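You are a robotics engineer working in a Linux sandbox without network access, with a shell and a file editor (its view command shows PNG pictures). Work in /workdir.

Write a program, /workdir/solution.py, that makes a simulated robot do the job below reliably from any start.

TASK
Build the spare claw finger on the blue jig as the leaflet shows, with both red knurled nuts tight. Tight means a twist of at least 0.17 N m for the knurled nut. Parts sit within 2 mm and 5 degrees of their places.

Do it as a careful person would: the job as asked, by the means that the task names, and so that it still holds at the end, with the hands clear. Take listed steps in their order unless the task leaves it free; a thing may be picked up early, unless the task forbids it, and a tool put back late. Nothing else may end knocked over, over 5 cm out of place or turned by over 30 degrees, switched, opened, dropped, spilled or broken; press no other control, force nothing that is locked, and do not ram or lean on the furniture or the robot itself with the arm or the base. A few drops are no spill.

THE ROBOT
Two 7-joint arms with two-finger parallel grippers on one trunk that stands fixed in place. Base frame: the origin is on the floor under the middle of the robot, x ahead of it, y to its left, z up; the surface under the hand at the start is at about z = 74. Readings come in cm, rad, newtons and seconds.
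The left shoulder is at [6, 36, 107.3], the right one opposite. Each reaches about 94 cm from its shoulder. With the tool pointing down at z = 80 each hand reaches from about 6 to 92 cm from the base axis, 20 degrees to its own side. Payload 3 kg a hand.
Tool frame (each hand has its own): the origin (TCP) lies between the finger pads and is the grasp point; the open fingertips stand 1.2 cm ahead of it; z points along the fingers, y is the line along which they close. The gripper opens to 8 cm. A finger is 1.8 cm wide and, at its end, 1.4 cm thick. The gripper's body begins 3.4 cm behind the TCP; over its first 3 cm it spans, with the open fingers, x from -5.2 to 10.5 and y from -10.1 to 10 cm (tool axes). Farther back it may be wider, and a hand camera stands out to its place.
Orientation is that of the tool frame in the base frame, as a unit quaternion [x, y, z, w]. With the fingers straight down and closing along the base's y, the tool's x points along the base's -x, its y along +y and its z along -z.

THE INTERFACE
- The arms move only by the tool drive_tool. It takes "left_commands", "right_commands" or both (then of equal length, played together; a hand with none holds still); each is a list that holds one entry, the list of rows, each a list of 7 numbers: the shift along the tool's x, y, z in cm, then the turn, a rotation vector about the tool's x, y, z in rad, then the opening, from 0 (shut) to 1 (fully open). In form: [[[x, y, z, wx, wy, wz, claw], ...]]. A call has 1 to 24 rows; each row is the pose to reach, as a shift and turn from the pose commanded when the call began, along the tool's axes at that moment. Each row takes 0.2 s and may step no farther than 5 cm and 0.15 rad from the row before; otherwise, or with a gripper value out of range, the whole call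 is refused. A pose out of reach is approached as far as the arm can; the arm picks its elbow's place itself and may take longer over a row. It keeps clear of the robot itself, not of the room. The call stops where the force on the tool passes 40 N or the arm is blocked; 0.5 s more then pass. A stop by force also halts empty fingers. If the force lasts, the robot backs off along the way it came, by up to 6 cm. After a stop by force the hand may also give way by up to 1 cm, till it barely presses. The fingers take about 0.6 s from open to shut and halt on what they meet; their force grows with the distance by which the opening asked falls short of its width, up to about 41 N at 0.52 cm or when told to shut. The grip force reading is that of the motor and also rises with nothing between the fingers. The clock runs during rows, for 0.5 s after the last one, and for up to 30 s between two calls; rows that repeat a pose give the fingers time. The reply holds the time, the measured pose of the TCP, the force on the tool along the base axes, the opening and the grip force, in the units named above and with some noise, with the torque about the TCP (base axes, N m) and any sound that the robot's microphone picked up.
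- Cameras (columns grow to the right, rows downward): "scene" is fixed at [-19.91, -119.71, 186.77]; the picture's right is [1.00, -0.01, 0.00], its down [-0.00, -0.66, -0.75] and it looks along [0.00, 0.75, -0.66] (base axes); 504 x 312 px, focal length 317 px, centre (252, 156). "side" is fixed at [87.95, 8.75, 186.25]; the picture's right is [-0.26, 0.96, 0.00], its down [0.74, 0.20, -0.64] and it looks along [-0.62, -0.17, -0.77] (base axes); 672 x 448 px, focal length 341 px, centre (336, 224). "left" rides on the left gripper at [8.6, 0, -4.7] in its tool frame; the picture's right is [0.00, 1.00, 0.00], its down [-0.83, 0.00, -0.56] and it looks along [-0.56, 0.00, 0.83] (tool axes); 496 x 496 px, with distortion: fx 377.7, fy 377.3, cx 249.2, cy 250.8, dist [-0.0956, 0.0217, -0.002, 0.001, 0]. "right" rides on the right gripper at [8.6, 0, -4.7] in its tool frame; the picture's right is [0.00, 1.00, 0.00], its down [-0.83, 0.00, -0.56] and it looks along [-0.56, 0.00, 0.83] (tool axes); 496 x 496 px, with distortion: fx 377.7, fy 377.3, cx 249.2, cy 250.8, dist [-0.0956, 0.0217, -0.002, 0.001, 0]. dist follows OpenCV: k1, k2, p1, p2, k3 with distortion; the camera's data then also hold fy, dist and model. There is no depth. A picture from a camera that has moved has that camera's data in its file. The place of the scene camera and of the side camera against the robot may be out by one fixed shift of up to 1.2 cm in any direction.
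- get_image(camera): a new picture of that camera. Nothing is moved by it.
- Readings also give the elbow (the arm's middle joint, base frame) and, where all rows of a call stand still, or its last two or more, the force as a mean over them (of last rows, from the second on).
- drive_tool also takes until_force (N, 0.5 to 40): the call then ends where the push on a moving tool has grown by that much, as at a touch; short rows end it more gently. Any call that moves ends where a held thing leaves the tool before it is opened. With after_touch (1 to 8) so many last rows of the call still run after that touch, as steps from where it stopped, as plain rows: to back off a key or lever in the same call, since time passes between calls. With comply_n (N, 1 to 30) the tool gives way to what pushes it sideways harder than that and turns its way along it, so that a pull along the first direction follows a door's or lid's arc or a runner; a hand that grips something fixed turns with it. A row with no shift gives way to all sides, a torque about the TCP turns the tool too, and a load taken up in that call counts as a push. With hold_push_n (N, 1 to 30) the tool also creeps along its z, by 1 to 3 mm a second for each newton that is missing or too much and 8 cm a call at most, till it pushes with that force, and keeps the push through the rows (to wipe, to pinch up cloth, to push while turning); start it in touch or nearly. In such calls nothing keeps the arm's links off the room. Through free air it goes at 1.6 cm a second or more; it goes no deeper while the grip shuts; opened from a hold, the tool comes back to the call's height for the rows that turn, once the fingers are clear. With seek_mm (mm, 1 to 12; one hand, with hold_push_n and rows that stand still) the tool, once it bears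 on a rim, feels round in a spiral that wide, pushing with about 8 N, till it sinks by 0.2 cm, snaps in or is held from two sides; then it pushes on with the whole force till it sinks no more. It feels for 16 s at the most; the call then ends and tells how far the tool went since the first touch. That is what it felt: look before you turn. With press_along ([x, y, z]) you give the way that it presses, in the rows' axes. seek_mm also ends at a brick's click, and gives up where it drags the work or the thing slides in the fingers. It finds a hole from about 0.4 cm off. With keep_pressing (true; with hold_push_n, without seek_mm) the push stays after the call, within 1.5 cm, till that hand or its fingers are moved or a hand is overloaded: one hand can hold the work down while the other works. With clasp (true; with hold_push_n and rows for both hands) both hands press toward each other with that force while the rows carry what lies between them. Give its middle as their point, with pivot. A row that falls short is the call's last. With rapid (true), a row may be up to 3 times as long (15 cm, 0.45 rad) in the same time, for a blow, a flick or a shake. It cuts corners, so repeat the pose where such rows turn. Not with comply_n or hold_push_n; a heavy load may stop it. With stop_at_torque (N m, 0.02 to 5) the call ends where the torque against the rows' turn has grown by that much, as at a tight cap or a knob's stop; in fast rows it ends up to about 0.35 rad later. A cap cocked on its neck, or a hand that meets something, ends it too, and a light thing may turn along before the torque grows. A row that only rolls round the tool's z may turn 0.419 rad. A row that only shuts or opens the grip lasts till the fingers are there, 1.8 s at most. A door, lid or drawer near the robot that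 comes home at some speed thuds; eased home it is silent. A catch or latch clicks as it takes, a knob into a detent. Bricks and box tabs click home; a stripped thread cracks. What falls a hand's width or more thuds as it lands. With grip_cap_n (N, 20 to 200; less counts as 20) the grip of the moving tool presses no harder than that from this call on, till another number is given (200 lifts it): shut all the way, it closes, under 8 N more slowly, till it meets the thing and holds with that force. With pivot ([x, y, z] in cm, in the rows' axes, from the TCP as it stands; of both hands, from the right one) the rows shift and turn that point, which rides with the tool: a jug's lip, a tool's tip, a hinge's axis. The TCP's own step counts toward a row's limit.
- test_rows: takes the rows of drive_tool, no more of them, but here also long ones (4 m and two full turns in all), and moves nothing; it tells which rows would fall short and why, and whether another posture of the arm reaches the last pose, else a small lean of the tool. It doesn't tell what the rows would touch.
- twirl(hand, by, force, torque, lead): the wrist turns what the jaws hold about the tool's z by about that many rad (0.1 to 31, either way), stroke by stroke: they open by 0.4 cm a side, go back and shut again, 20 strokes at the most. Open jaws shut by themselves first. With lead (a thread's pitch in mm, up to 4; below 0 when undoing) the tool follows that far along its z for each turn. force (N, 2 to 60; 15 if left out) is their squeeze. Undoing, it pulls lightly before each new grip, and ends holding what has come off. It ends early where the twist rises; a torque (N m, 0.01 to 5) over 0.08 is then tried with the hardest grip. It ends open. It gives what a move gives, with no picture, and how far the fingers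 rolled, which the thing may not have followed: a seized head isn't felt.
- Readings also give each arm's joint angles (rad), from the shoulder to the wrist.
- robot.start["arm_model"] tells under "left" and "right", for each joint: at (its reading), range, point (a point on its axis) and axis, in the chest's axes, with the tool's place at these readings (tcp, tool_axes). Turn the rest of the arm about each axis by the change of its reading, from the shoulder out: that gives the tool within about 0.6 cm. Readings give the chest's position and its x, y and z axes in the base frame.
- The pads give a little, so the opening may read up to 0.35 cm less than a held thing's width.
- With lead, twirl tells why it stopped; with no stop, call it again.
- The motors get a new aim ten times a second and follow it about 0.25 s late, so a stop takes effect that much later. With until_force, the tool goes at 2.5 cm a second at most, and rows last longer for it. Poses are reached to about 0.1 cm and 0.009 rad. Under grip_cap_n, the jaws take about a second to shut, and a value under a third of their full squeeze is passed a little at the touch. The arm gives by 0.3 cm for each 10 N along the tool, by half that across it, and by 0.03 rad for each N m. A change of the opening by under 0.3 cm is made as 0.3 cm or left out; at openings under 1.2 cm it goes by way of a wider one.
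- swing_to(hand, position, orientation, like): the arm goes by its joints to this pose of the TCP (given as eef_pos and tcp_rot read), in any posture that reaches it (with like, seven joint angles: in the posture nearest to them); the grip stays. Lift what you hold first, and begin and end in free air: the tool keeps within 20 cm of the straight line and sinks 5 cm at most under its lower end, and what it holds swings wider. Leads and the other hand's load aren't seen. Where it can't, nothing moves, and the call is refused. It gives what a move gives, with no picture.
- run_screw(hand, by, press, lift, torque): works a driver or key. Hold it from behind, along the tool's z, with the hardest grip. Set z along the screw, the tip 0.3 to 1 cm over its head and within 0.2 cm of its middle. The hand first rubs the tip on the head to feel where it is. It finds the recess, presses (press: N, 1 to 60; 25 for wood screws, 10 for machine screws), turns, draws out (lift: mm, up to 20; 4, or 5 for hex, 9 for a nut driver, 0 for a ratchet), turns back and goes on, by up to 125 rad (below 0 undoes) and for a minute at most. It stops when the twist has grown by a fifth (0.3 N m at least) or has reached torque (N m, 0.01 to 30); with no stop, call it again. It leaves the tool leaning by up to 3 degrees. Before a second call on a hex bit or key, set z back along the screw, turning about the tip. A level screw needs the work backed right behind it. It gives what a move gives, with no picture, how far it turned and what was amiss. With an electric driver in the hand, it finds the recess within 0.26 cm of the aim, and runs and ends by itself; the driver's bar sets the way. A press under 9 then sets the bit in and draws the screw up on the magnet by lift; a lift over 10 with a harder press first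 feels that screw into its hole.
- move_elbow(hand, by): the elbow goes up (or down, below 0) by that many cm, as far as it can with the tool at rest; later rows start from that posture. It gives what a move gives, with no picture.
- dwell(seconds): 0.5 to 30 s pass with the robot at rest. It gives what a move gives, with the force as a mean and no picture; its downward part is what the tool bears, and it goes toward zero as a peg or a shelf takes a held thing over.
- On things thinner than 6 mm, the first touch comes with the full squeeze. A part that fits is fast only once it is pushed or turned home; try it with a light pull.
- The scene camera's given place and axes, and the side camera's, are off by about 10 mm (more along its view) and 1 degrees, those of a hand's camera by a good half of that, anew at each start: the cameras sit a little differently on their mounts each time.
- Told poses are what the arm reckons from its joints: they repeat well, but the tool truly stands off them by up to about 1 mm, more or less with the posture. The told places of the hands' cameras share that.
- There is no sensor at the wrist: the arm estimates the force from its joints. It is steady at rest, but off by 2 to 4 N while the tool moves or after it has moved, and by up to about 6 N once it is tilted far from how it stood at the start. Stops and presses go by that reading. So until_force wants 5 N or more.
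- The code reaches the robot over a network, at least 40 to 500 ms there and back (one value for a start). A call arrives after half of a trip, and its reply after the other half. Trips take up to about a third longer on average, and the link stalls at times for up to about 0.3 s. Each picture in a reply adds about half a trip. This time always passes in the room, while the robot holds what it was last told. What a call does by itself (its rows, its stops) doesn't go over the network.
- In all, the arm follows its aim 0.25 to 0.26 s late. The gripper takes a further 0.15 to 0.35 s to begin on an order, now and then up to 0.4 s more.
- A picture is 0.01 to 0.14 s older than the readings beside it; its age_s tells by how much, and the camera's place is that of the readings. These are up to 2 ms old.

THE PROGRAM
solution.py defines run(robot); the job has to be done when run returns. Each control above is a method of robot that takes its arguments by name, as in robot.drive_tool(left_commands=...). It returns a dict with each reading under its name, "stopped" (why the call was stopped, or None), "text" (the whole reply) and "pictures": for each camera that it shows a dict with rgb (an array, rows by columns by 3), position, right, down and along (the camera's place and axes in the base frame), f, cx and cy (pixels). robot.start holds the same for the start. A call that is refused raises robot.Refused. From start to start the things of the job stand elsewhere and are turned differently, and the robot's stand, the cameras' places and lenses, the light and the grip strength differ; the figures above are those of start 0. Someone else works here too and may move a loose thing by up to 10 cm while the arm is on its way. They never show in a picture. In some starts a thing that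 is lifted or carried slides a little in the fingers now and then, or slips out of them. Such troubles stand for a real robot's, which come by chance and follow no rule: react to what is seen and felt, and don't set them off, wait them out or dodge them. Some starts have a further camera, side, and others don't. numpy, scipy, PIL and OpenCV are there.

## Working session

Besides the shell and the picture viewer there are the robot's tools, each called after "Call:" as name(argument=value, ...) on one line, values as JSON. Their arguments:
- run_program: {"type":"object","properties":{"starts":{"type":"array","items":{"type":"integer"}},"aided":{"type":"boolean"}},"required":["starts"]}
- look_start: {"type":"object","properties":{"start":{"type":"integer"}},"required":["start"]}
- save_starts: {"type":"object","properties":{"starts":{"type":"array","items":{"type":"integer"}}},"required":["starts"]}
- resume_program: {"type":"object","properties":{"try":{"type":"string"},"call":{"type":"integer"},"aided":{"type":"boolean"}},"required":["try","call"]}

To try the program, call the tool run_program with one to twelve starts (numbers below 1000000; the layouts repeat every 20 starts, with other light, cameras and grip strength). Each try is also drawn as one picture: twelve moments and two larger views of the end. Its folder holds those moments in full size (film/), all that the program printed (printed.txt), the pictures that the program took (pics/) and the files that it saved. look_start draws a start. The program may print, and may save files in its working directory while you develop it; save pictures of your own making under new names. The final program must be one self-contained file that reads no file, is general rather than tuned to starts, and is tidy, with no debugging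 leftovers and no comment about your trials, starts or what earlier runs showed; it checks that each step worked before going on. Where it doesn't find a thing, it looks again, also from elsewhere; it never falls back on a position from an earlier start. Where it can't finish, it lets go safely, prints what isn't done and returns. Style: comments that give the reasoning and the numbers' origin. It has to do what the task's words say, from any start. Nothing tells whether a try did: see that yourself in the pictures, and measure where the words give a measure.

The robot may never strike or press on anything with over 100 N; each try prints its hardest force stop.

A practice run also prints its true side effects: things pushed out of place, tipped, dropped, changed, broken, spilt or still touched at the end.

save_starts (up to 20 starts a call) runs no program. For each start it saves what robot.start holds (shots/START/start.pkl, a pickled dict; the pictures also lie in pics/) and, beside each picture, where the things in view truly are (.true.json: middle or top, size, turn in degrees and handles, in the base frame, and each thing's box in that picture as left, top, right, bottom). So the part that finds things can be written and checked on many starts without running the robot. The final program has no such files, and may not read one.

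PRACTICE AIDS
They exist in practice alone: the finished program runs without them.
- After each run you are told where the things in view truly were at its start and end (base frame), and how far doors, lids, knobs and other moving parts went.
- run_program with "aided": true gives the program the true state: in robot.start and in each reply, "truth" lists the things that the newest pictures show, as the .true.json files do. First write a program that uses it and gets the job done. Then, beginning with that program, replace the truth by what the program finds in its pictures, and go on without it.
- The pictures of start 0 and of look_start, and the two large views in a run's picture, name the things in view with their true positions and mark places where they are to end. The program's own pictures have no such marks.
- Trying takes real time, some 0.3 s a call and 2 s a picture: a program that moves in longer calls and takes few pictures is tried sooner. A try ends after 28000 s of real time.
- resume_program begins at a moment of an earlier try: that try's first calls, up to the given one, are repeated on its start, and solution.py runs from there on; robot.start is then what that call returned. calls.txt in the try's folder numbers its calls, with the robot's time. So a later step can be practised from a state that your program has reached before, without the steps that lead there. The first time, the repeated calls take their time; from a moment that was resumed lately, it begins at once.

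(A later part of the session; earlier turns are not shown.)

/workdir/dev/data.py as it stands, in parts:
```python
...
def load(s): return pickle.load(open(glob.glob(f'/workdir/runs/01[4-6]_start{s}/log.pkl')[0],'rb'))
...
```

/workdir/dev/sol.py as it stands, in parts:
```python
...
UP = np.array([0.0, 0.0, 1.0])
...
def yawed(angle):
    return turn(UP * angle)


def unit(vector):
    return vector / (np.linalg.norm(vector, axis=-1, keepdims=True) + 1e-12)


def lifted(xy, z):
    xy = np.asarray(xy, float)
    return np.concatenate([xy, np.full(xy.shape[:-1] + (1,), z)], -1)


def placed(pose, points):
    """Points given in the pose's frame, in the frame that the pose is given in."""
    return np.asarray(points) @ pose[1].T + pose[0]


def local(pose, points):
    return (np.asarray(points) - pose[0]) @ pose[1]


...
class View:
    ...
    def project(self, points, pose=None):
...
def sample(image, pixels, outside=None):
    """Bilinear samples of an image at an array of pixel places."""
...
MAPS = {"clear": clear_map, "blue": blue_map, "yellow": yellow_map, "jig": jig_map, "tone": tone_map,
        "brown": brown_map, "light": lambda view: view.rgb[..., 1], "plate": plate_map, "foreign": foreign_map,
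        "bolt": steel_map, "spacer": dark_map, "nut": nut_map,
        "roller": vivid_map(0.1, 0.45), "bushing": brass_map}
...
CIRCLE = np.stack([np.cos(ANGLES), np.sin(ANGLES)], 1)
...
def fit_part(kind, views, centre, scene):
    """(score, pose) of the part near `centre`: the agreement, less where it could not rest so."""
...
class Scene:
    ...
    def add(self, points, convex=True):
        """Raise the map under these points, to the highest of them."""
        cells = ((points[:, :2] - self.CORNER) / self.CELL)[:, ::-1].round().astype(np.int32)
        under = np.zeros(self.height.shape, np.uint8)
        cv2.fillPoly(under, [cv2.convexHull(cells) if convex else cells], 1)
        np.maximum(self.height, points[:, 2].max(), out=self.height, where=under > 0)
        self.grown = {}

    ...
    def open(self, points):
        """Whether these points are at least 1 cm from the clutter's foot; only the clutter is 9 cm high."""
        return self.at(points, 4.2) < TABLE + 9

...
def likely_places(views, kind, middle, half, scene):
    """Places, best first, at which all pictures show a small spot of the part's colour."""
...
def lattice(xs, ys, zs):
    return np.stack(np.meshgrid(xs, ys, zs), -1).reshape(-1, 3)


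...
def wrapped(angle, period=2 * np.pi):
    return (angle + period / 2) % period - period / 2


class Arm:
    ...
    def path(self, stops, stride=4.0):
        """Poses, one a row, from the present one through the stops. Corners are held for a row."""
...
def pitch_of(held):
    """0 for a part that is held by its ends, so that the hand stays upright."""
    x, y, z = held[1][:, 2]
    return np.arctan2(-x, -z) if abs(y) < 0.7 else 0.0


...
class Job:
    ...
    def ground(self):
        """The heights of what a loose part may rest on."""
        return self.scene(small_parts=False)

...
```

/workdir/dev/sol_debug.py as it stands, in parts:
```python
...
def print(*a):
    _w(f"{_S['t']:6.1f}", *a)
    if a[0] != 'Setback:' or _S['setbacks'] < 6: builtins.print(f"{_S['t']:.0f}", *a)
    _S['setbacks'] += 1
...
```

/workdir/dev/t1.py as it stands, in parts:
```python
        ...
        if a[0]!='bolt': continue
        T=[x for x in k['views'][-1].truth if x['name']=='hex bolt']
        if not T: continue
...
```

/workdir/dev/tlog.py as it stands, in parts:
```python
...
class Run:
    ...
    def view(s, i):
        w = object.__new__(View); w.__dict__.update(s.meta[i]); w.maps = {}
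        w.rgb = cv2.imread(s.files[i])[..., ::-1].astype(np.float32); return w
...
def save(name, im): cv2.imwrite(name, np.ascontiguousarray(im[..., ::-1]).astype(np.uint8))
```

```bash
cd /workdir/runs; grep -h "inspect: bolt\|touch\|locate: bolt\|sits: bolt" 023_start4[0-7]/log.txt | grep -B1 -A3 "inspect: bolt" | cut -c1-200 | head -70
```

```text
  69.9 locate: bolt 0.60 [ 47.99 -23.24  77.1 ] z[-0.  0.  1.] x33 | TRUE [-0.09 -0.06 -0.  ] y118 t0
  83.9 inspect: bolt [0.32 0.33 0.34] [ 0.01 -0.    1.44] [ 0.  0. -0.] [0. 0. 0.] | TRUE [-0.14  0.03  0.03] y85 t0
  90.2 touch: [ 0.06 -0.01  0.27] [-0.9 -0.2  0.8] 
  97.1 touch: [-0.08  0.07  0.02] [-0.5 -0.3 -0.3] 
 106.4 sits: bolt 0.60 [ 0.01  0.03 -0.08] 0.87 | TRUE [-0.04 -0.05  0.02] y89 t0
 120.2 locate: bolt 0.53 [ 59.19 -22.22  77.1 ] z[0. 0. 1.] x13 | TRUE [-0.09 -0.08  0.  ] y-26 t0
 136.5 inspect: bolt [0.55 0.55 0.55] [-0.02  0.    1.52] [ 0. -0.  0.] [0. 0. 0.] | TRUE [-0.04  0.    0.07] y-40 t0
 142.7 touch: [0.03 0.04 0.34] [0.1 0.1 0.3] 
 149.9 touch: [-0.03 -0.02 -0.01] [-0.1 -0.1  0.1] 
 159.0 sits: bolt 0.66 [-0.04  0.05 -0.06] 0.91 | TRUE [-0.06 -0.04 -0.  ] y-30 t0
--
  84.0 locate: bolt 0.53 [49.62 -8.5  77.1 ] z[-0. -0.  1.] x28 | TRUE [-0.02  0.   -0.  ] y0 t0
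 101.8 inspect: bolt [0.38 0.39 0.4 ] [ 0.01 -0.    1.47] [-0. -0.  0.] [ 0. -0.  0.] | TRUE [-0.07 -0.03 -0.03] y32 t0
 108.2 touch: [ 0.01  0.01 -0.01] [2.1 1.8 2.1] 
 118.8 sits: bolt 0.70 [-0.03  0.01 -0.03] 0.60 | TRUE [-0.02  0.01  0.01] y32 t0
 133.3 locate: bolt 0.57 [ 55.38 -11.59  77.1 ] z[-0.  0.  1.] x15 | TRUE [-0.08 -0.01 -0.  ] y156 t0
 152.2 inspect: bolt [0.42 0.42 0.45] [-0.02 -0.    1.49] [-0. -0. -0.] [ 0.  0. -0.] | TRUE [-0.07 -0.05 -0.05] y141 t0
 159.1 touch: [0.04 0.04 0.27] [0.7 0.4 3.1] 
 166.5 touch: [-0.03  0.01 -0.  ] [1.  0.7 0.9] 
 176.9 sits: bolt 0.67 [-0.01  0.03 -0.04] 0.82 | TRUE [-0.03  0.01  0.01] y149 t0
--
  73.4 locate: bolt 0.59 [58.17 -8.18 77.1 ] z[ 0. -0.  1.] x13 | TRUE [ 0.03 -0.02 -0.  ] y-118 t0
  87.4 inspect: bolt [0.31 0.33 0.33] [-0.06  0.    1.48] [-0.  0. -0.] [ 0. -0. -0.] | TRUE [0.09 0.04 0.04] y-132 t0
  92.4 touch: [0.02 0.01 0.32] [0.6 0.  1.4] 
  99.4 touch: [0.01 0.01 0.31] [-1.1 -0.6  0.2] 
 100.5 inspect: bolt [0.31 0.33 0.33] [-0.06  0.    1.48] [-0. -0.  0.] [ 0. -0.  0.] | TRUE [ 0.08  0.03 -0.02] y-126 t0
 105.5 touch: [0.03 0.02 0.3 ] [0.5 0.2 1.7] 
 112.5 touch: [-0.01 -0.    0.28] [-0.4 -1.5  0.1] 
 113.5 inspect: bolt [0.33 0.35 0.35] [-0.06 -0.    1.48] [-0. -0. -0.] [ 0.  0. -0.] | TRUE [ 0.11  0.03 -0.03] y-121 t0
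 118.9 touch: [0.02 0.01 0.28] [ 0.6 -0.4  1. ] 
 124.9 inspect: bolt [0.5 0.5 0.5] [-0.06 -0.    1.48] [-0. -0. -0.] [ 0. -0. -0.] | TRUE [ 0.12 -0.01 -0.02] y-103 t0
 143.7 locate: bolt 0.56 [46.48 10.07 76.  ] z[-0. -0.  1.] x47 | TRUE [ 0.02 -0.07  0.  ] y-103 t0
 165.0 inspect: bolt [0.33 0.33 0.33] [-0.08  0.    1.49] [-0. -0. -0.] [0. 0. 0.] | TRUE [0.1  0.06 0.02] y-90 t0
 170.5 touch: [0.03 0.02 0.02] [ 0.9 -0.6  1.1] 
 179.1 sits: bolt 0.54 [ 0.01  0.02 -0.07] 0.44 | TRUE [ 0.03 -0.    0.01] y-90 t0
 191.7 locate: bolt 0.62 [ 48.18 -15.78  77.1 ] z[0. 0. 1.] x10 | TRUE [ 0.02 -0.02 -0.  ] y-9 t0
 207.4 inspect: bolt [0.37 0.37 0.37] [-0.05  0.    1.51] [ 0. -0. -0.] [ 0. -0. -0.] | TRUE [0.11 0.01 0.05] y-21 t1
 213.5 touch: [-0.02  0.03  0.24] [-0.9 -1.3  0.8] 
 220.8 touch: [ 0.    0.03 -0.04] [-0.5 -0.2  1.6] 
 229.6 sits: bolt 0.64 [-0.01  0.03 -0.02] 0.82 | TRUE [ 0.03 -0.01 -0.01] y-31 t0
--
  66.8 locate: bolt 0.64 [ 67.01 -25.72  74.49] z[ 0.97 -0.22 -0.05] x91 | TRUE [ 0.09 -0.08 -0.09] y165 t94
  90.0 inspect: bolt [0.14 0.14 0.15] [-0.3  -0.    0.86] [ 0. -0.  0.] [ 0. -0. -0.] | TRUE [-0.11  0.02  0.11] y87 t45
 109.9 inspect: bolt [0.27 0.27 0.28] [-0.03 -0.    2.08] [-0.  0.  0.] [ 0.  0. -0.] | TRUE [ 0.17  0.01 -0.09] y-2 t0
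 134.4 locate: bolt 0.45 [46.73 -0.   76.  ] z[ 0. -0.  1.] x27 | TRUE [-0.03  0.    0.  ] y-2 t0
 148.7 inspect: bolt [0.29 0.29 0.3 ] [-0.03 -0.    1.56] [0. 0. 0.] [ 0. -0.  0.] | TRUE [ 0.03 -0.02  0.05] y-31 t0
 155.2 touch: [ 0.02  0.03 -0.02] [ 1.4 -0.2  0.8] 
 163.2 sits: bolt 0.66 [0.05 0.02 0.02] 0.30 | TRUE [ 0.02 -0.01  0.01] y-31 t0
 174.9 locate: bolt 0.64 [ 66.93 -16.83  74.43] z[ 1.   -0.01 -0.08] x101 | TRUE [ 0.07 -0.07 -0.03] y-91 t94
 194.5 inspect: bolt [0.13 0.19 0.15] [-0.67 -0.    0.81] [-0.   -0.   -0.27] [0. 0. 0.] | TRUE [ 0.15  0.08 -0.07] y32 t43
 212.0 inspect: bolt [0.26 0.26 0.28] [-0.01 -0.    1.79] [-0. -0. -0.] [ 0. -0.  0.] | TRUE [-0.07  0.04  0.21] y-50 t1
 235.2 locate: bolt 0.44 [46.66  0.05 76.  ] z[ 0. -0.  1.] x21 | TRUE [-0.06 -0.05  0.  ] y-50 t0
 247.3 inspect: bolt [0.29 0.31 0.32] [-0.02 -0.    1.54] [-0.  0. -0.] [ 0. -0. -0.] | TRUE [-0.04  0.03  0.01] y-70 t0
 253.8 touch: [0.04 0.01 0.29] [-0.5  0.6 -0.5] 
 260.5 touch: [ 0.02 -0.01  0.27] [0.6 1.9 0.2] 
 261.5 inspect: bolt [0.3  0.34 0.33] [-0.02 -0.    1.54] [ 0.    0.   -0.23] [-0.  0.  0.] | TRUE [-0.02  0.01  0.01] y-69 t0
 266.1 touch: [0.06 0.03 0.5 ] [0.9 1.4 0.7] 
 272.8 touch: [-0.02  0.04  0.54] [0.2 0.1 2.6] 
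 273.8 inspect: bolt [0.33 0.33 0.34] [-0.02  0.    1.31] [0. 0. 0.] [-0.  0.  0.] | TRUE [-0.   -0.03  0.21] y-67 t3
 277.9 touch: [-0.04  0.06  0.48] [-0.1  1.4  1. ] 
 282.8 inspect: bolt [0.34 0.37 0.37] [-0.02  0.    1.31] [0. 0. 0.] [0. 0. 0.] | TRUE [-0.03  0.03  0.23] y-48 t3
 298.5 locate: bolt 0.46 [46.63 -0.01 76.  ] z[-0. -0.  1.] x24 | TRUE [-0.03  0.01  0.  ] y-48 t0
 316.9 inspect: bolt [0.32 0.35 0.35] [-0.02 -0.    1.48] [-0.  0. -0.] [-0.  0.  0.] | TRUE [-0.   -0.05 -0.04] y-16 t0
 321.5 touch: [0.01 0.04 0.26] [0.3 0.6 1.7] 
 328.4 touch: [-0.03  0.02 -0.02] [-0.6  0.2  0.3] 
 336.6 sits: bolt 0.62 [0.04 0.01 0.02] 0.31 | TRUE [-0.02  0.01 -0.01] y-31 t0
--
  64.0 locate: bolt 0.54 [ 52.16 -16.62  77.1 ] z[-0. -0.  1.] x25 | TRUE [-0.06  0.02 -0.  ] y12 t0
  77.2 inspect: bolt [0.35 0.36 0.36] [-0.03  0.    1.53] [ 0.  0. -0.] [0. 0. 0.] | TRUE [-0.05 -0.04 -0.04] y-16 t0
 131.1 locate: bolt 0.61 [59.56 -2.63 75.47] z[ 0.63 -0.78  0.01] x38 | TRUE [-0.06 -0.07 -0.07] y-142 t93
```

```bash
cd /workdir/dev; cat > tb1.py <<'E'
from tlog import *
import os
tiles=[]; data=[]
for run in sorted(os.listdir('/workdir/runs')):
    if run[:3] not in ('022','023') or not os.path.exists(f'/workdir/runs/{run}/log.pkl'): continue
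    try: R=Run(run)
    except Exception as e: print(run,e); continue
    n=0
    for g,a,k,t in R.log:
        if g=='inspect' and a[0]=='bolt' and abs(pitch_of(k['held']))<0.1:
            v=R.view(k['view']); held=k['held']
            pose=placed(v.tool,held[0]),v.tool[1]@held[1]
            T=[x for x in v.truth if x['name']=='hex bolt']
            if not T: continue
            x=min(T,key=lambda x:np.linalg.norm(x['centre']-pose[0]))
            if np.linalg.norm(x['centre']-pose[0])>0.6: continue
            v.truth=None
            data.append((run,t,v,held,x))
            n+=1
print(len(data)); print(data[0][4])
for d in data: d[2].rgb=d[2].rgb.astype(np.uint8)
pickle.dump(data,open('bolts_held.pkl','wb'))
seen=set()
for run,t,v,held,x in data:
    if run in seen: continue
    seen.add(run)
    pose=placed(v.tool,held[0]),v.tool[1]@held[1]
    c=v.project(placed(pose,(0,0,-1.3))).round().astype(int)
    im=v.rgb[c[1]-40:c[1]+40,c[0]-40:c[0]+40]
    im=cv2.resize(im,None,fx=3,fy=3,interpolation=cv2.INTER_CUBIC)
    cv2.putText(im,run[-2:]+f" {x['yaw']%60:.0f}",(2,14),0,0.5,(255,0,0),1)
    tiles.append(im)
tiles=tiles[:20]+[tiles[0]*0]*(-len(tiles[:20])%5)
save('a.png',np.vstack([np.hstack(tiles[i:i+5]) for i in range(0,len(tiles),5)]))
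E
python tb1.py
```

```text
77
{'name': 'hex bolt', 'centre': [54.3, -5.6, 83.6], 'size': [1.0, 1.2, 4.0], 'yaw': 28.0, 'tilt': 0, 'foot_top_z': [81.6, 85.6]}
```

View /workdir/dev/a.png

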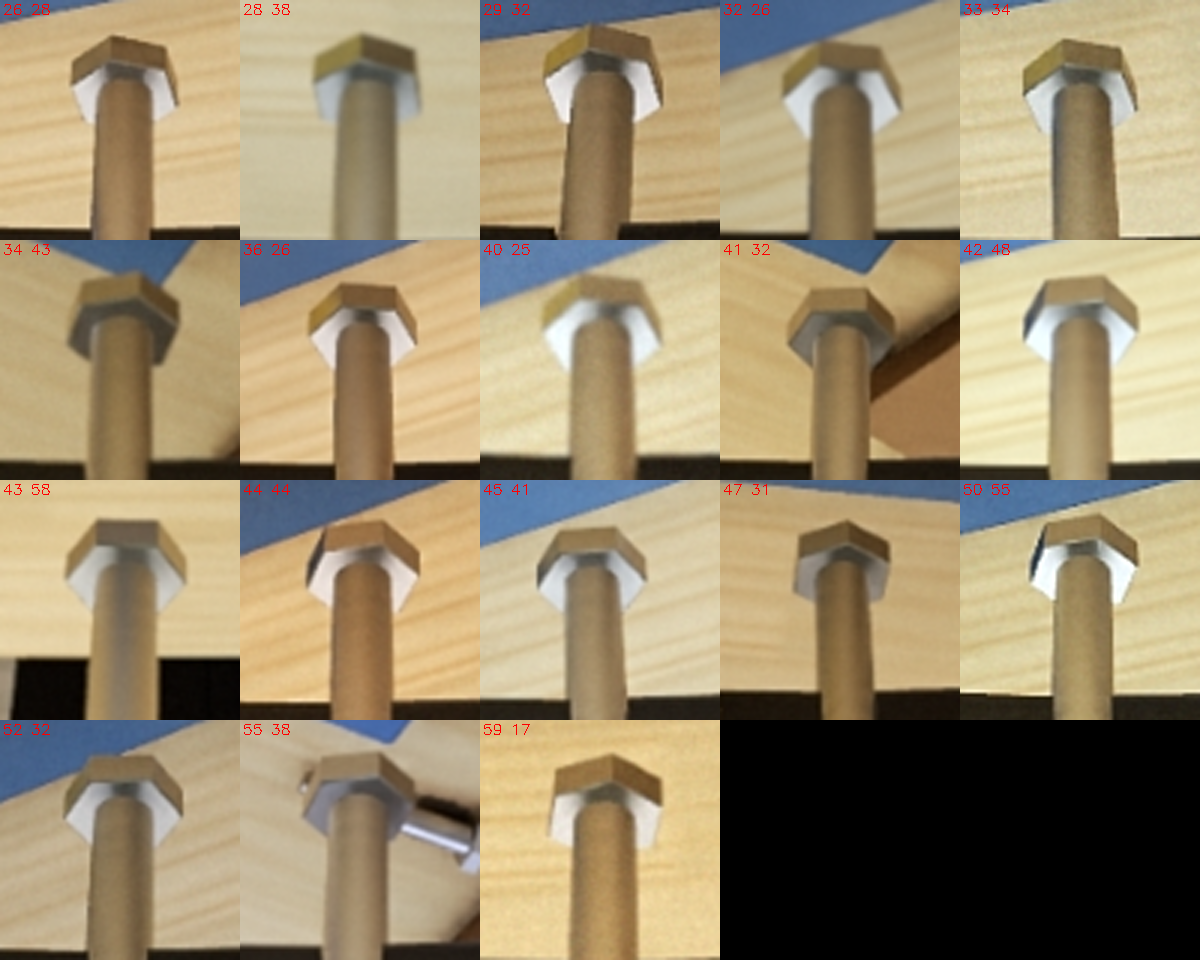

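```bash
cd /workdir/dev; cat > tb2.py <<'E'
from tlog import *
import time
from scipy.optimize import minimize
def slope_map(view):
    """The colours' rates of change along the picture's columns, then along its rows."""
    soft = cv2.GaussianBlur(view.rgb, (0, 0), SIG)
    return np.dstack([cv2.Sobel(soft, -1, 1, 0), cv2.Sobel(soft, -1, 0, 1)]) / 8
SIG=0.8; G0=8
MAPS['slope']=slope_map
def bolt_edges(eye):
    corners, normals = 0.577 * CIRCLE[::4], CIRCLE[2::4]
    facing = normals @ eye[:2] > 0.5
    aside = 0.3 * unit(np.cross(UP, eye))
    lines = [(side * aside - 1.5 * UP, side * aside + 1.9 * UP, 8) for side in (1, -1)]
    for k in range(6):
        a, b = corners[k], corners[(k + 1) % 6]
        lines += [(lifted(a, z), lifted(b, z), 6) for z, shows in ((-1.6, eye[2] > -1.6), (-2.0, eye[2] < -2)) if shows or facing[k]]
        if facing[k] != facing[k - 1]:
            lines.append((lifted(a, -2.0), lifted(a, -1.6), 3))
    points = np.concatenate([np.linspace(a, b, n + 2)[1:-1] for a, b, n in lines])
    along = np.concatenate([[b - a] * n for a, b, n in lines])
    sight = eye - points
    nearest = points + sight * np.clip(-(points * sight)[:, :2].sum(1) / (sight[:, :2] ** 2).sum(1), 0, 1)[:, None]
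    hidden = (np.linalg.norm(nearest[:, :2], axis=1) < 0.28) & (abs(nearest[:, 2] - 0.2) < 1.8)
    return points[~hidden], along[~hidden]
def sharpness(view, pose, shifts):
    points, along = bolt_edges(local(pose, view.pose[0]))
    points = placed(pose, points)
    across = unit(view.project(points + 0.01 * along @ pose[1].T) - view.project(points))[:, ::-1] * (1, -1)
    pixels = view.project(points + shifts[:, None])
    clear = sample(view["clear"], pixels, 0)
    slope = np.concatenate([sample(view["slope"][...,:3].copy(), pixels),sample(view["slope"][...,3:].copy(), pixels)],-1) if 0 else None
    sx, sy = sample(view['sx'], pixels), sample(view['sy'], pixels)
    rate = np.linalg.norm(sx * across[:, :1] + sy * across[:, 1:], axis=-1)
    return (clear * rate / (rate + G0)).sum(1) / (clear.sum(1) + 3)
MAPS['sx']=lambda v: cv2.Sobel(cv2.GaussianBlur(v.rgb, (0, 0), SIG), -1, 1, 0)/8
MAPS['sy']=lambda v: cv2.Sobel(cv2.GaussianBlur(v.rgb, (0, 0), SIG), -1, 0, 1)/8
if __name__=='__main__':
  data=pickle.load(open('bolts_held.pkl','rb'))
  for SIG,G0 in ((0.8,8),(0.8,15),(1.2,8)):
    E=[];t0=time.time();tiles=[]
    for run,t,v,held,x in data:
        v.rgb=v.rgb.astype(np.float32); v.maps={}
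        pose=placed(v.tool,held[0]),v.tool[1]@held[1]
        sh=lattice([0],np.arange(-0.2,0.201,0.02),np.arange(-0.8,0.81,0.025))
        best=max(((s.max(),s.argmax(),spin) for spin in np.radians(np.arange(0,60,3)) for s in [sharpness(v,(pose[0],pose[1]@yawed(spin)),sh@v.tool[1].T)]))
        ax=pose[1]@yawed(best[2]); yaw=np.degrees(np.arctan2(ax[1,0],ax[0,0]))
        old=np.degrees(np.arctan2(pose[1][1,0],pose[1][0,0]))
        tr=(np.array(x['centre'])-pose[0])@v.tool[1]
        E.append((best[0],wrapped(yaw-x['yaw']-30,60),wrapped(old-x['yaw']-30,60),*sh[best[1]][1:],*tr))
        v.maps={}
    E=np.array(E); print(SIG,G0,time.time()-t0,'score',np.percentile(E[:,0],[0,10,50,100]),'err',np.percentile(abs(E[:,1]),[50,90,97,100]),'old',np.percentile(abs(E[:,2]),[50,90,100]))
    if G0==8 and SIG==0.8:
        for d,e in list(zip(data,E))[::3]: print(d[0],round(d[1]),e)
        print('resid y',np.std(E[:,3]-E[:,6]),np.mean(E[:,3]-E[:,6]),'prior y',np.std(E[:,6]),'resid xz',np.std(E[:,4]-E[:,7]-E[:,5]*0.95),np.mean(E[:,4]-E[:,7]-E[:,5]*0.95),'prior',np.std(E[:,7]+E[:,5]*.95),'x',np.std(E[:,5]),'z',np.std(E[:,7]))
E
python tb2.py
```

```text
0.8 8 36.482609033584595 score [0.62 0.68 0.72 0.8 ] err [1.89 5.01 5.79 7.99] old [ 8.19 23.89 29.01]
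022_start26 84 [ 0.75  5.1   2.1   0.02 -0.02  0.07 -0.05  0.  ]
022_start28 156 [ 0.73 -5.19 -8.19  0.02 -0.05  0.01  0.04  0.  ]
022_start29 95 [ 0.73 -3.72 -0.72 -0.    0.2   0.05 -0.02  0.2 ]
022_start32 81 [ 0.73  0.71  3.71 -0.   -0.12 -0.08 -0.02 -0.07]
022_start33 121 [ 0.71  4.08 10.08 -0.   -0.05  0.02 -0.01 -0.01]
022_start34 129 [ 0.7   3.04  3.04 -0.    0.    0.06  0.04  0.03]
023_start40 84 [ 0.71  1.92  4.92 -0.   -0.05 -0.14  0.03  0.03]
023_start41 152 [ 0.71  0.04  9.04 -0.   -0.1  -0.07 -0.05 -0.05]
023_start42 114 [  0.74  -4.96 -28.96  -0.    -0.02   0.11   0.03  -0.03]
023_start42 207 [ 0.74  3.18 -8.82 -0.02  0.    0.11  0.01  0.05]
023_start43 212 [  0.69  -4.42 -19.42   0.04   0.08  -0.07   0.04   0.21]
023_start43 274 [  0.71  -5.84 -23.84   0.04   0.25  -0.    -0.03   0.21]
023_start44 77 [  0.76  -1.89 -13.89  -0.    -0.07  -0.05  -0.04  -0.04]
023_start44 229 [ 0.73  2.05  2.05 -0.02  0.18 -0.06 -0.04  0.29]
023_start44 289 [ 0.72  0.38 -5.62 -0.    0.03 -0.09  0.01  0.1 ]
023_start44 407 [ 0.74  1.11 -1.89 -0.   -0.05 -0.06 -0.03 -0.05]
023_start45 124 [ 0.72  1.82  1.82 -0.08 -0.1  -0.03  0.01 -0.  ]
023_start45 575 [ 0.62  1.98 25.98 -0.    0.03 -0.01 -0.01  0.02]
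023_start45 651 [ 0.7  -1.11 -1.11 -0.1   0.18  0.05 -0.02  0.21]
023_start47 87 [ 0.72  2.18 -0.82 -0.    0.   -0.02  0.05  0.08]
023_start50 97 [  0.8   -0.49 -24.49   0.02  -0.02  -0.02  -0.09   0.02]
023_start50 160 [  0.79  -3.34 -18.34   0.02   0.03  -0.07  -0.09  -0.03]
023_start50 230 [  0.77   1.91 -16.09   0.02   0.     0.02  -0.04  -0.06]
023_start52 119 [  0.73   1.13 -10.87   0.02  -0.02   0.11   0.     0.01]
023_start55 157 [ 0.64  2.28 -0.72 -0.06 -0.02 -0.07 -0.06 -0.06]
023_start59 88 [ 0.73  0.82 12.82  0.04 -0.12 -0.01 -0.01  0.04]
resid y 0.05248342287103962 0.010617505878008702 prior y 0.04134329052364029 resid xz 0.06800370241756017 -0.044768376995776855 prior 0.1105916441179475 x 0.06970071821692439 z 0.09461600294589344
0.8 15 35.89501667022705 score [0.49 0.55 0.61 0.7 ] err [1.89 4.95 5.59 5.93] old [ 8.19 23.89 29.01]
1.2 8 36.59946537017822 score [0.59 0.65 0.69 0.76] err [ 1.89  4.96  5.79 10.99] old [ 8.19 23.89 29.01]
```

```bash
cd /workdir/dev; cat > tb3.py <<'E'
from tb2 import *
import os
SIG,G0=0.8,12
import tb2; tb2.G0=12
def sharpest(views, pose, frame, ticks):
    shifts = lattice(*ticks) @ frame.T
    best = max(((s.max(), s.argmax(), spin) for spin in np.radians(np.arange(0, 60, 4))
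               for s in [np.mean([sharpness(v, (pose[0], pose[1] @ yawed(spin)), shifts) for v in views], 0)]))
    return best[0], (pose[0] + shifts[best[1]], pose[1] @ yawed(best[2]))
for run in sorted(os.listdir('/workdir/runs')):
    if run[:3] not in ('022','023') or not os.path.exists(f'/workdir/runs/{run}/log.pkl'): continue
    R=Run(run)
    for g,a,k,t in R.log:
        if g=='locate' and a[0]=='bolt':
            views=[R.view(i) for i in k['views']]; pose=a[2]
            T=[x for v in views for x in v.truth if x['name']=='hex bolt']
            x=min(T,key=lambda x:np.linalg.norm(x['centre']-pose[0])) if T else dict(centre=[0,0,0],yaw=0,tilt=0)
            lying=pose[1][2,2]<0.999
            if not lying and int(t)%3 and a[1]>0.47: continue
            t0=time.time()
            s,p=sharpest(views,pose,pose[1],(np.arange(-.15,.16,.05),np.arange(-.15,.16,.05),np.arange(-.3,.51,.05)))
            yaw=np.degrees(np.arctan2(p[1][1,0],p[1][0,0]))
            print(run[2:3],run[-2:],round(t),'L' if lying else 'S',f'{a[1]:.2f} {s:.2f}',local(pose,x['centre']),local(p,x['centre']),'' if lying else round(wrapped(yaw-x['yaw']-30,60)),x['tilt'],len(views))
print(time.time()-t0)
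E
python tb3.py
```

```text
2 28 81 S 0.61 0.54 [ 0.02 -0.07 -0.  ] [ 0.01 -0.07 -0.  ] 1 0 3
2 28 133 S 0.49 0.57 [ 0.02 -0.03 -0.  ] [ 0.02 -0.03 -0.05] -1 0 3
2 29 135 S 0.56 0.49 [ 0.06 -0.02 -0.  ] [-0.03 -0.09 -0.  ] 4 0 3
2 36 64 S 0.57 0.59 [-0.   -0.03 -0.  ] [-0.   -0.03 -0.  ] 4 0 3
2 36 102 S 0.50 0.61 [-0.03 -0.04 -0.  ] [ 0.02 -0.04 -0.05] -1 0 3
3 40 70 S 0.60 0.62 [-0.1  0.  -0. ] [-0.06  0.08 -0.05] -3 0 3
3 40 120 S 0.53 0.62 [-0.1  -0.06  0.  ] [-0.11  0.04  0.  ] 1 0 3
3 41 84 S 0.53 0.61 [-0.01  0.01 -0.  ] [-0.01  0.01 -0.  ] 2 0 3
3 43 67 L 0.64 0.51 [ 0.07 -0.07  0.11] [-0.01 -0.08 -0.04]  94 3
3 43 134 S 0.45 0.56 [-0.03  0.02 -0.  ] [-0.    0.03 -0.05] -5 0 3
3 43 175 L 0.64 0.54 [-0.01 -0.08  0.08] [ 0.14 -0.03 -0.07]  94 3
3 43 235 S 0.44 0.56 [-0.07 -0.03 -0.  ] [-0.08 -0.01 -0.05] -3 0 3
3 43 298 S 0.46 0.57 [-0.03  0.02  0.  ] [-0.02  0.03 -0.05] 2 0 3
3 44 131 L 0.61 0.62 [ 0.02 -0.11  0.02] [ 0.03 -0.22 -0.08]  93 3
3 44 270 S 0.49 0.60 [-0.08  0.01  0.  ] [-0.08  0.02  0.  ] 3 0 3
3 44 327 L 0.52 0.55 [-0.06 -0.03  0.27] [-0.05  0.09  0.02]  94 3
3 45 220 L 0.60 0.54 [0.1  0.07 0.04] [-0.05  0.03  0.04]  94 3
3 45 343 L 0.60 0.54 [-0.03 -0.01  0.08] [ 0.05 -0.08  0.03]  94 3
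3 45 439 S 0.17 0.16 [ 9.86 20.03 -1.93] [21.27  6.08 -2.28] -15 94 3
3 45 478 L 0.31 0.33 [ -7.77  19.7  -34.87] [ -3.55  20.89 -34.57]  0 3
3 45 532 L 0.59 0.54 [0.02 0.04 0.09] [-0.03  0.01 -0.01]  94 3
3 45 685 S 0.51 0.60 [0.04 0.02 0.  ] [0.09 0.01 0.  ] 2 0 3
3 47 72 S 0.59 0.55 [-0.08  0.07  0.  ] [-0.08  0.12  0.  ] -1 0 3
3 50 69 S 0.56 0.60 [-0.02  0.04  0.  ] [0.02 0.09 0.  ] -1 0 3
3 50 141 S 0.53 0.62 [-0.01  0.04 -0.  ] [ 0.02  0.09 -0.  ] -2 0 3
3 51 132 L 0.63 0.52 [-0.12  0.09  0.24] [-0.1   0.07  0.04]  77 3
3 51 227 L 0.56 0.50 [-0.01 -0.06  0.15] [ 0.06 -0.14  0.1 ]  94 3
3 51 319 L 0.57 0.53 [-0.06  0.07  0.09] [ 0.    0.02 -0.06]  94 3
3 51 364 L 0.40 0.46 [-0.53 -0.04  0.09] [-0.41  0.25 -0.31]  94 3
3 51 426 L 0.50 0.51 [-0.05  0.01  0.21] [0.   0.01 0.11]  93 3
3 51 504 L 0.51 0.52 [-0.06  0.02  0.23] [ 0.01 -0.05  0.13]  93 3
3 52 106 S 0.65 0.59 [ 0.07 -0.05 -0.  ] [ 0.06 -0.06 -0.05] 1 0 3
3 55 105 S 0.51 0.56 [-0.04  0.1   0.  ] [-0.01  0.11  0.05] 7 0 3
3 55 191 L 0.64 0.55 [-0.06  0.01  0.11] [-0.07 -0.02 -0.04]  94 3
3 55 654 L 0.65 0.49 [-0.01 -0.    0.16] [-0.12 -0.01  0.16]  93 3
0.8274714946746826
```

```bash
cd /workdir/runs; grep -v '??' 023_start55/log.txt | cut -c1-250 | sed -n 1,62p; echo; grep -v '??' 023_start51/log.txt | cut -c1-330 | grep "survey\|Setback\|==" | head -24
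```

```text
   0.0 == call 0 done []
   6.9 == call 5 done []
  25.2 == call 19 done []
  47.7 == call 33 done []
  63.4 survey: nut [ 47.98 -19.6   75.87] nut [ 58.47 -21.93  75.87] roller [ 51.57 -12.04  76.23] bushing [ 43.86 -14.05  74.7 ] spacer [ 48.68 -23.58  76.11] spacer [ 48.6  -29.2   75.03] bolt [51.89 -5.39 74.62] 
  89.3 survey: nut [ 47.98 -19.6   75.87] nut [ 58.47 -21.93  75.87] roller [ 51.57 -12.04  76.23] bushing [ 43.86 -14.05  74.7 ] spacer [ 48.68 -23.58  76.11] spacer [ 48.6  -29.2   75.03] bolt [51.89 -5.39 74.62] bolt [55.78 -7.65 76.11] 
 105.4 locate: bolt 0.51 [55.79 -7.67 76.  ] z[-0.  0.  1.] x27 | TRUE [-0.09  0.07  0.  ] y6 t0
 105.4 grip: build it in 1.90 [55.79 -7.67 77.5 ] z[ 0. -0. -1.] x-2 
 110.4 last look: 0.45 [-0.01  0.01  0.  ] 
 117.9 at grip: 0.02 [0.02 0.01 0.  ] 
 124.3 inspect: bolt [0.24 0.27 0.27] [-0.03 -0.    1.5 ] [0. 0. 0.] [ 0. -0.  0.] | TRUE [-0.04 -0.09 -0.02] y38 t0
 124.3 jig: [-0.    0.02] 0.07 False 
 132.6 touch: [0.01 0.   0.3 ] [ 0.2 -0.3  0.7] 
 140.0 touch: [-0.04  0.02  0.2 ] [-0.5 -1.  -1.1] 
 141.4 inspect: bolt [0.23 0.26 0.26] [-0.03 -0.    1.5 ] [-0.    0.   -0.22] [-0. -0. -0.] | TRUE [-0.03 -0.07 -0.06] y28 t0
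 141.4 jig: [-0.01  0.06] 0.04 False 
 148.3 touch: [-0.04 -0.01  0.23] [-1.4  0.7  1.6] 
 155.7 touch: [0.   0.01 0.19] [-0.5 -0.4 -1. ] 
 157.0 inspect: bolt [0.21 0.25 0.25] [-0.03 -0.    1.5 ] [ 0.   -0.   -0.27] [-0. -0. -0.] | TRUE [-0.07 -0.06 -0.06] y31 t1
 157.0 jig: [0.01 0.03] 0.03 False 
 164.4 touch: [-0.    0.03 -0.04] [-0.8 -0.7  1.2] 
 175.2 jig: [ 0.03 -0.07] -0.06 False 
 175.2 sits: bolt 0.57 [-0.05 -0.01 -0.06] 0.32 | TRUE [-0.11  0.02 -0.01] y31 t0
 175.2 == call 108 done [0]
 190.8 locate: bolt 0.64 [51.97 -5.4  74.43] z[-0.08  0.99 -0.08] x5 | TRUE [-0.07  0.1  -0.03] y-86 t94
 190.8 grip: pass it over 1.90 [52.01 -6.02 75.38] z[ 0.01 -0.08 -1.  ] x-86 
 197.2 last look: 0.54 [-0.01  0.02 -0.01] 
 202.7 at grip: 0.08 [ 0.04 -0.04 -0.06] 
 204.0 Setback: the right hand does not hold the bolt (opening 1.00 cm)
 204.0 == call 123 done [0]
 212.9    !! ['stopped in row 16 (right hand): the held thing left the tool; the commanded pose is now the measured one']
 212.9 Setback: the right hand did not get where it was sent
 212.9 == call 127 done [0]
 229.0 jig: [0.   0.01] -0.28 False 
 245.2 jig: [-0.01 -0.04] 0.13 False 
 245.2 sits: bolt 0.52 [-0.07  0.02 -0.13] 0.05 | TRUE [-0.11  0.03 -0.01] y31 t0
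 245.2 == call 145 done [0]
 261.9 survey: nut [ 47.96 -19.63  75.8 ] nut [ 58.53 -21.92  75.82] roller [ 51.57 -12.05  76.12] bushing [ 43.86 -14.06  74.62] spacer [ 48.68 -23.61  76.06] spacer [ 48.6  -29.22  74.99] 
 290.6 survey: nut [ 47.96 -19.63  75.8 ] nut [ 58.53 -21.92  75.82] roller [ 51.57 -12.05  76.12] bushing [ 43.86 -14.06  74.62] spacer [ 48.68 -23.61  76.06] spacer [ 48.6  -29.22  74.99] 
 313.2 survey: nut [ 47.96 -19.63  75.8 ] nut [ 58.53 -21.92  75.82] roller [ 51.57 -12.05  76.12] bushing [ 43.86 -14.06  74.62] spacer [ 48.68 -23.61  76.06] spacer [ 48.6  -29.22  74.99] 
 337.1 survey: nut [ 47.96 -19.63  75.8 ] nut [ 58.53 -21.92  75.82] roller [ 51.57 -12.05  76.12] bushing [ 43.86 -14.06  74.62] spacer [ 48.68 -23.61  76.06] spacer [ 48.6  -29.22  74.99] 
 356.0 survey: nut [ 47.96 -19.63  75.8 ] nut [ 58.53 -21.92  75.82] roller [ 51.57 -12.05  76.12] bushing [ 43.86 -14.06  74.62] spacer [ 48.68 -23.61  76.06] spacer [ 48.6  -29.22  74.99] 
 356.0 Setback: no bolt is to be seen
 356.0 == call 207 done [0]
 375.9 survey: nut [ 47.96 -19.59  75.85] nut [ 58.4  -21.94  75.86] roller [ 51.57 -12.02  76.18] bushing [ 43.85 -14.04  74.69] spacer [ 48.68 -23.57  76.1 ] spacer [ 48.6  -29.19  75.01] 
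 404.2 survey: nut [ 47.96 -19.59  75.85] nut [ 58.4  -21.94  75.86] roller [ 51.57 -12.02  76.18] bushing [ 43.85 -14.04  74.69] spacer [ 48.68 -23.57  76.1 ] spacer [ 48.6  -29.19  75.01] 
 426.5 survey: nut [ 47.96 -19.59  75.85] nut [ 58.4  -21.94  75.86] roller [ 51.57 -12.02  76.18] bushing [ 43.85 -14.04  74.69] spacer [ 48.68 -23.57  76.1 ] spacer [ 48.6  -29.19  75.01] 
 450.2 survey: nut [ 47.96 -19.59  75.85] nut [ 58.4  -21.94  75.86] roller [ 51.57 -12.02  76.18] bushing [ 43.85 -14.04  74.69] spacer [ 48.68 -23.57  76.1 ] spacer [ 48.6  -29.19  75.01] 
 471.0 survey: nut [ 47.96 -19.59  75.85] nut [ 58.4  -21.94  75.86] roller [ 51.57 -12.02  76.18] bushing [ 43.85 -14.04  74.69] spacer [ 48.68 -23.57  76.1 ] spacer [ 48.6  -29.19  75.01] 
 471.0 Setback: no bolt is to be seen
 471.0 == call 269 done [0]
 490.6 survey: nut [ 47.97 -19.58  75.89] nut [ 58.48 -21.91  75.88] roller [ 51.57 -12.03  76.22] bushing [ 43.86 -14.04  74.72] spacer [ 48.68 -23.57  76.12] spacer [ 48.6  -29.18  75.04] 
 520.2 survey: nut [ 47.97 -19.58  75.89] nut [ 58.48 -21.91  75.88] roller [ 51.57 -12.03  76.22] bushing [ 43.86 -14.04  74.72] spacer [ 48.68 -23.57  76.12] spacer [ 48.6  -29.18  75.04] 
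 542.5 survey: nut [ 47.97 -19.58  75.89] nut [ 58.48 -21.91  75.88] roller [ 51.57 -12.03  76.22] bushing [ 43.86 -14.04  74.72] spacer [ 48.68 -23.57  76.12] spacer [ 48.6  -29.18  75.04] 
 567.0 survey: nut [ 47.97 -19.58  75.89] nut [ 58.48 -21.91  75.88] roller [ 51.57 -12.03  76.22] bushing [ 43.86 -14.04  74.72] spacer [ 48.68 -23.57  76.12] spacer [ 48.6  -29.18  75.04] 
 587.2 survey: nut [ 47.97 -19.58  75.89] nut [ 58.48 -21.91  75.88] roller [ 51.57 -12.03  76.22] bushing [ 43.86 -14.04  74.72] spacer [ 48.68 -23.57  76.12] spacer [ 48.6  -29.18  75.04] 
 587.2 Setback: no bolt is to be seen
 587.2 == call 331 done [0]
 607.0 survey: nut [ 47.96 -19.57  75.88] nut [ 58.39 -21.92  75.89] roller [ 51.57 -12.01  76.23] bushing [ 43.85 -14.03  74.73] spacer [ 48.68 -23.56  76.13] spacer [ 48.6  -29.16  75.05] 
 636.3 survey: nut [ 47.96 -19.57  75.88] nut [ 58.39 -21.92  75.89] roller [ 51.57 -12.01  76.23] bushing [ 43.85 -14.03  74.73] spacer [ 48.68 -23.56  76.13] spacer [ 48.6  -29.16  75.05] bolt [46.96  0.92 74.52] 
 653.8 locate: bolt 0.65 [46.63  1.11 74.42] z[-0.8   0.6  -0.08] x59 | TRUE [-0.13  0.09 -0.02] y-123 t93
 653.8 grip: pass it over 1.90 [47.13  0.73 75.37] z[ 0.06 -0.05 -1.  ] x-37 

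   0.0 == call 0 done []
   6.7 == call 5 done []
  26.2 == call 19 done []
  46.5 == call 34 done []
  87.4 Setback: no bolt is to be seen
  87.4 == call 109 done []
 105.2 survey: nut [ 54.74 -17.08  75.85] nut [ 53.79 -12.76  75.88] roller [ 49.42 -16.88  75.26] bushing [ 63.9  -21.07  76.4 ] spacer [ 56.   -25.42  76.04] spacer [ 61.31 -32.54  74.93] bolt [68.06 -6.16 74.77] bolt [51.12 -7.43 74.54] 
 145.8 Setback: the right hand does not hold the bolt (opening 1.05 cm)
 145.8 == call 136 done []
 154.6 Setback: the right hand does not hold the bolt (opening 1.02 cm)
 154.6 == call 140 done []
 158.7 Setback: the right hand does not hold the bolt (opening 1.02 cm)
 158.7 == call 143 done []
 189.0 == call 157 done []
 204.0 survey: nut [ 54.75 -17.1   75.85] nut [ 53.77 -12.78  75.86] roller [ 49.42 -16.89  75.25] bushing [ 63.91 -21.09  76.4 ] spacer [ 56.   -25.44  76.05] spacer [ 61.31 -32.55  74.96] bolt [51.68  4.85 74.76] bolt [51.12 -7.39 74.54] 
 240.6 Setback: the right hand does not hold the bolt (opening 0.99 cm)
 240.6 == call 186 done []
 247.5 Setback: the right hand does not hold the bolt (opening 0.99 cm)
 247.5 == call 190 done []
 251.2 Setback: the right hand does not hold the bolt (opening 0.99 cm)
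 251.2 == call 193 done []
 281.8 == call 207 done []
 297.1 survey: nut [ 54.73 -17.11  75.81] nut [ 53.78 -12.79  75.82] roller [ 49.4  -16.91  75.21] bushing [ 63.9  -21.12  76.35] spacer [ 55.99 -25.46  76.02] spacer [ 61.3  -32.57  74.91] bolt [51.09 -7.47 74.52] bolt [ 56.28 -38.58  74.47] 
 334.8 Setback: the right hand does not hold the bolt (opening 0.99 cm)
```

```bash
cd /workdir/runs; sed -n 1,70p 023_start51/log.txt | cut -c1-150 | sed 's/row [0-9]*/row N/; s/[0-9]*\.[0-9]* cm/X cm/' | uniq -c | head -30; cd ../dev; cat > t4.py <<'E'
from tlog import *
R=Run('023_start55')
ids=[i for i,m in enumerate(R.meta) if 145<m['call']<=172]
print([(i,R.meta[i]['call']) for i in ids])
job=R.job(145)
P=np.array([46.5,1.2,74.4]); tiles=[]; t2=[]
for i in ids:
    v=R.view(i); c=v.project(P).round().astype(int)
    if not (0<c[0]<496 and 0<c[1]<496): continue
    im=cv2.getRectSubPix(v.rgb,(100,100),tuple(map(float,c))); m=cv2.getRectSubPix(np.nan_to_num(v['bolt'],nan=.3)*v['clear'],(100,100),tuple(map(float,c)))
    tiles.append(cv2.resize(im,None,fx=2,fy=2)); t2.append(cv2.resize(np.dstack([m*255]*3),None,fx=2,fy=2))
save('a.png',np.vstack([np.hstack(tiles),np.hstack(t2)]))
views=[R.view(i) for i in ids[4:8]]
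g=job.ground()
for _,c in zip(range(14),likely_places(views,'bolt',job.jig[0]+(-7,-3,0),22,g)):
    s,p=fit_part('bolt',views,c,g); print(c,round(s,2),p[0],p[1][:,2])
print(fit_part('bolt',views,P,g))
E
python t4.py
```

```text
      1    0.0 == call 0 done []
      1    6.7 == call 5 done []
      1   26.2 == call 19 done []
      2    ?? right hand would fall short: row N, 5, 6, 7, 8, 9, 10, 11, 12, 13, 14, 15, 16, 17, 18, 19, 20 (row 4: joint 4 at its end (1 is at 
      1    ?? right hand would fall short: row N, 2, 3, 4, 5, 6, 7, 8, 9, 10, 11, 12, 13, 14, 15, 16, 17, 18, 19, 20 (row 1: joint 4 at its end 
      1    ?? right hand would fall short: row N, 2, 3, 4, 5, 6, 7, 8 (row 1: the arm is stretched; short by X cm and 0.0 rad; another posture
      1   46.5 == call 34 done []
      3    ?? right hand would fall short: row N, 2, 3, 4, 5, 6, 7, 8, 9, 10, 11, 12, 13, 14, 15, 16, 17, 18, 19, 20 (row 1: joint 4 at its end 
      1    ?? right hand would fall short: row N, 2, 3, 4, 5, 6 (row 1: the arm is stretched; short by X cm and 0.0 rad; another posture of th
      3    ?? right hand would fall short: row N, 2, 3, 4, 5, 6, 7, 8, 9, 10, 11, 12, 13, 14, 15, 16, 17, 18, 19, 20 (row 1: joint 4 at its end 
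      1    ?? right hand would fall short: row N, 2, 3, 4, 5, 6, 7, 8 (row 1: the arm is stretched; short by X cm and 0.0 rad; another posture
      3    ?? right hand would fall short: row N, 2, 3, 4, 5, 6, 7, 8, 9, 10, 11, 12, 13, 14, 15, 16, 17, 18, 19, 20 (row 1: joint 4 at its end 
      1    ?? right hand would fall short: row N, 2, 3, 4, 5 (row 1: the arm is stretched; short by X cm and 0.0 rad; another posture of the a
      2    ?? right hand would fall short: row N, 3, 4, 5, 6, 7, 8, 9, 10, 11, 12, 13, 14, 15, 16, 17, 18, 19, 20 (row 2: joint 4 at its end (1 
      1    ?? right hand would fall short: row N, 2, 3, 4, 5, 6, 7, 8, 9, 10, 11, 12, 13, 14, 15, 16, 17, 18, 19, 20 (row 1: joint 4 at its end 
      1    ?? right hand would fall short: row N, 2, 3, 4, 5 (row 1: the arm is stretched; short by X cm and 0.0 rad; another posture of the a
      3    ?? right hand would fall short: row N, 2, 3, 4, 5, 6, 7, 8, 9, 10, 11, 12, 13, 14, 15, 16, 17, 18, 19, 20 (row 1: joint 4 at its end 
      1    ?? right hand would fall short: row N, 2, 3, 4, 5, 6 (row 1: the arm is stretched; short by X cm and 0.0 rad; another posture of th
      2    ?? right hand would fall short: row N, 9, 10, 11, 12, 13, 14, 15, 16, 17, 18, 19, 20 (row 8: joint 4 at its end (1 is at the shoulder
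      1    ?? right hand would fall short: row N, 2, 3, 4, 5, 6, 7, 8, 9, 10, 11, 12, 13, 14, 15, 16, 17, 18, 19, 20 (row 1: joint 4 at its end 
      1    ?? right hand would fall short: row N, 2, 3, 4, 5, 6, 7, 8, 9, 10, 11, 12, 13 (row 1: the arm is stretched; short by X cm and 0.0 r
      2    ?? right hand would fall short: row N, 3, 4, 5, 6, 7, 8, 9, 10, 11, 12, 13, 14, 15, 16, 17, 18, 19, 20 (row 1: joint 4 at its end (1 
      1    ?? right hand would fall short: row N, 2, 3, 4, 5, 6, 7, 8, 9, 10, 11, 12, 13, 14, 15, 16, 17, 18, 19, 20 (row 1: joint 4 at its end 
      1    ?? right hand would fall short: row N, 2, 3, 4, 5, 6 (row 1: the arm is stretched; short by X cm and 0.0 rad; another posture of th
      2    ?? right hand would fall short: row N, 4, 5, 6, 7, 8, 9, 10, 11, 12, 13, 14, 15, 16, 17, 18, 19, 20 (row 3: joint 4 at its end (1 is 
      1    ?? right hand would fall short: row N, 2, 3, 4, 5, 6, 7, 8, 9, 10, 11, 12, 13, 14, 15, 16, 17, 18, 19, 20 (row 1: joint 4 at its end 
      1    ?? right hand would fall short: row N, 2, 3, 4, 5, 6 (row 1: the arm is stretched; short by X cm and 0.0 rad; another posture of th
      3    ?? right hand would fall short: row N, 2, 3, 4, 5, 6, 7, 8, 9, 10, 11, 12, 13, 14, 15, 16, 17, 18, 19, 20 (row 1: joint 4 at its end 
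      1    ?? right hand would fall short: row N, 2, 3, 4, 5 (row 1: the arm is stretched; short by X cm and 0.0 rad; another posture of the a
      3    ?? right hand would fall short: row N, 2, 3, 4, 5, 6, 7, 8, 9, 10, 11, 12, 13, 14, 15, 16, 17, 18, 19, 20 (row 1: joint 4 at its end 
[(34, 148), (35, 151), (36, 154), (37, 157), (38, 161), (39, 164), (40, 167), (41, 170)]
[56.53 25.37 75.7 ] 0.19 [56.4  25.07 76.83] [-0.01  0.01  1.  ]
[63.53 23.97 76.3 ] 0.26 [63.68 24.19 76.56] [0.09 0.21 0.97]
[61.78 25.37 76.3 ] 0.16 [61.97 25.41 76.86] [0.17 0.18 0.97]
[63.53 25.72 75.7 ] 0.36 [63.78 26.   76.27] [0.09 0.17 0.98]
[65.28 24.32 76.3 ] 0.23 [64.91 24.51 76.85] [0.04 0.13 0.99]
[55.13 24.32 76.3 ] 0.12 [55.26 24.36 77.11] [-0.04 -0.15  0.99]
[53.73 25.37 76.3 ] 0.19 [53.94 25.5  76.8 ] [-0.01 -0.22  0.98]
[58.98 -0.88 76.92] 0.35 [59.28 -0.67 77.87] [ 0.08 -0.    1.  ]
[47.78  0.17 74.5 ] 0.3 [47.35  0.54 74.4 ] [ 0.69 -0.63 -0.35]
[65.98 25.72 75.1 ] 0.38 [65.18 25.37 75.94] [0.04 0.17 0.98]
[46.38  1.22 74.5 ] 0.45 [46.6   1.12 74.74] [ 0.74 -0.65 -0.18]
[ 60.38 -16.28  76.8 ] 0.26 [ 60.85 -16.56  76.41] [ 0.71  0.7  -0.08]
[ 61.08 -18.03  76.2 ] 0.2 [ 61.29 -17.91  75.88] [ 0.08 -0.98 -0.18]
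[60.38 -9.98 76.8 ] 0.18 [ 60.56 -10.12  76.71] [-0.73  0.64  0.24]
(0.44965698765954204, (array([46.62,  1.1 , 74.72]), array([[ 0.36,  0.57,  0.74],
       [ 0.62,  0.45, -0.65],
       [-0.7 ,  0.69, -0.19]])))
```

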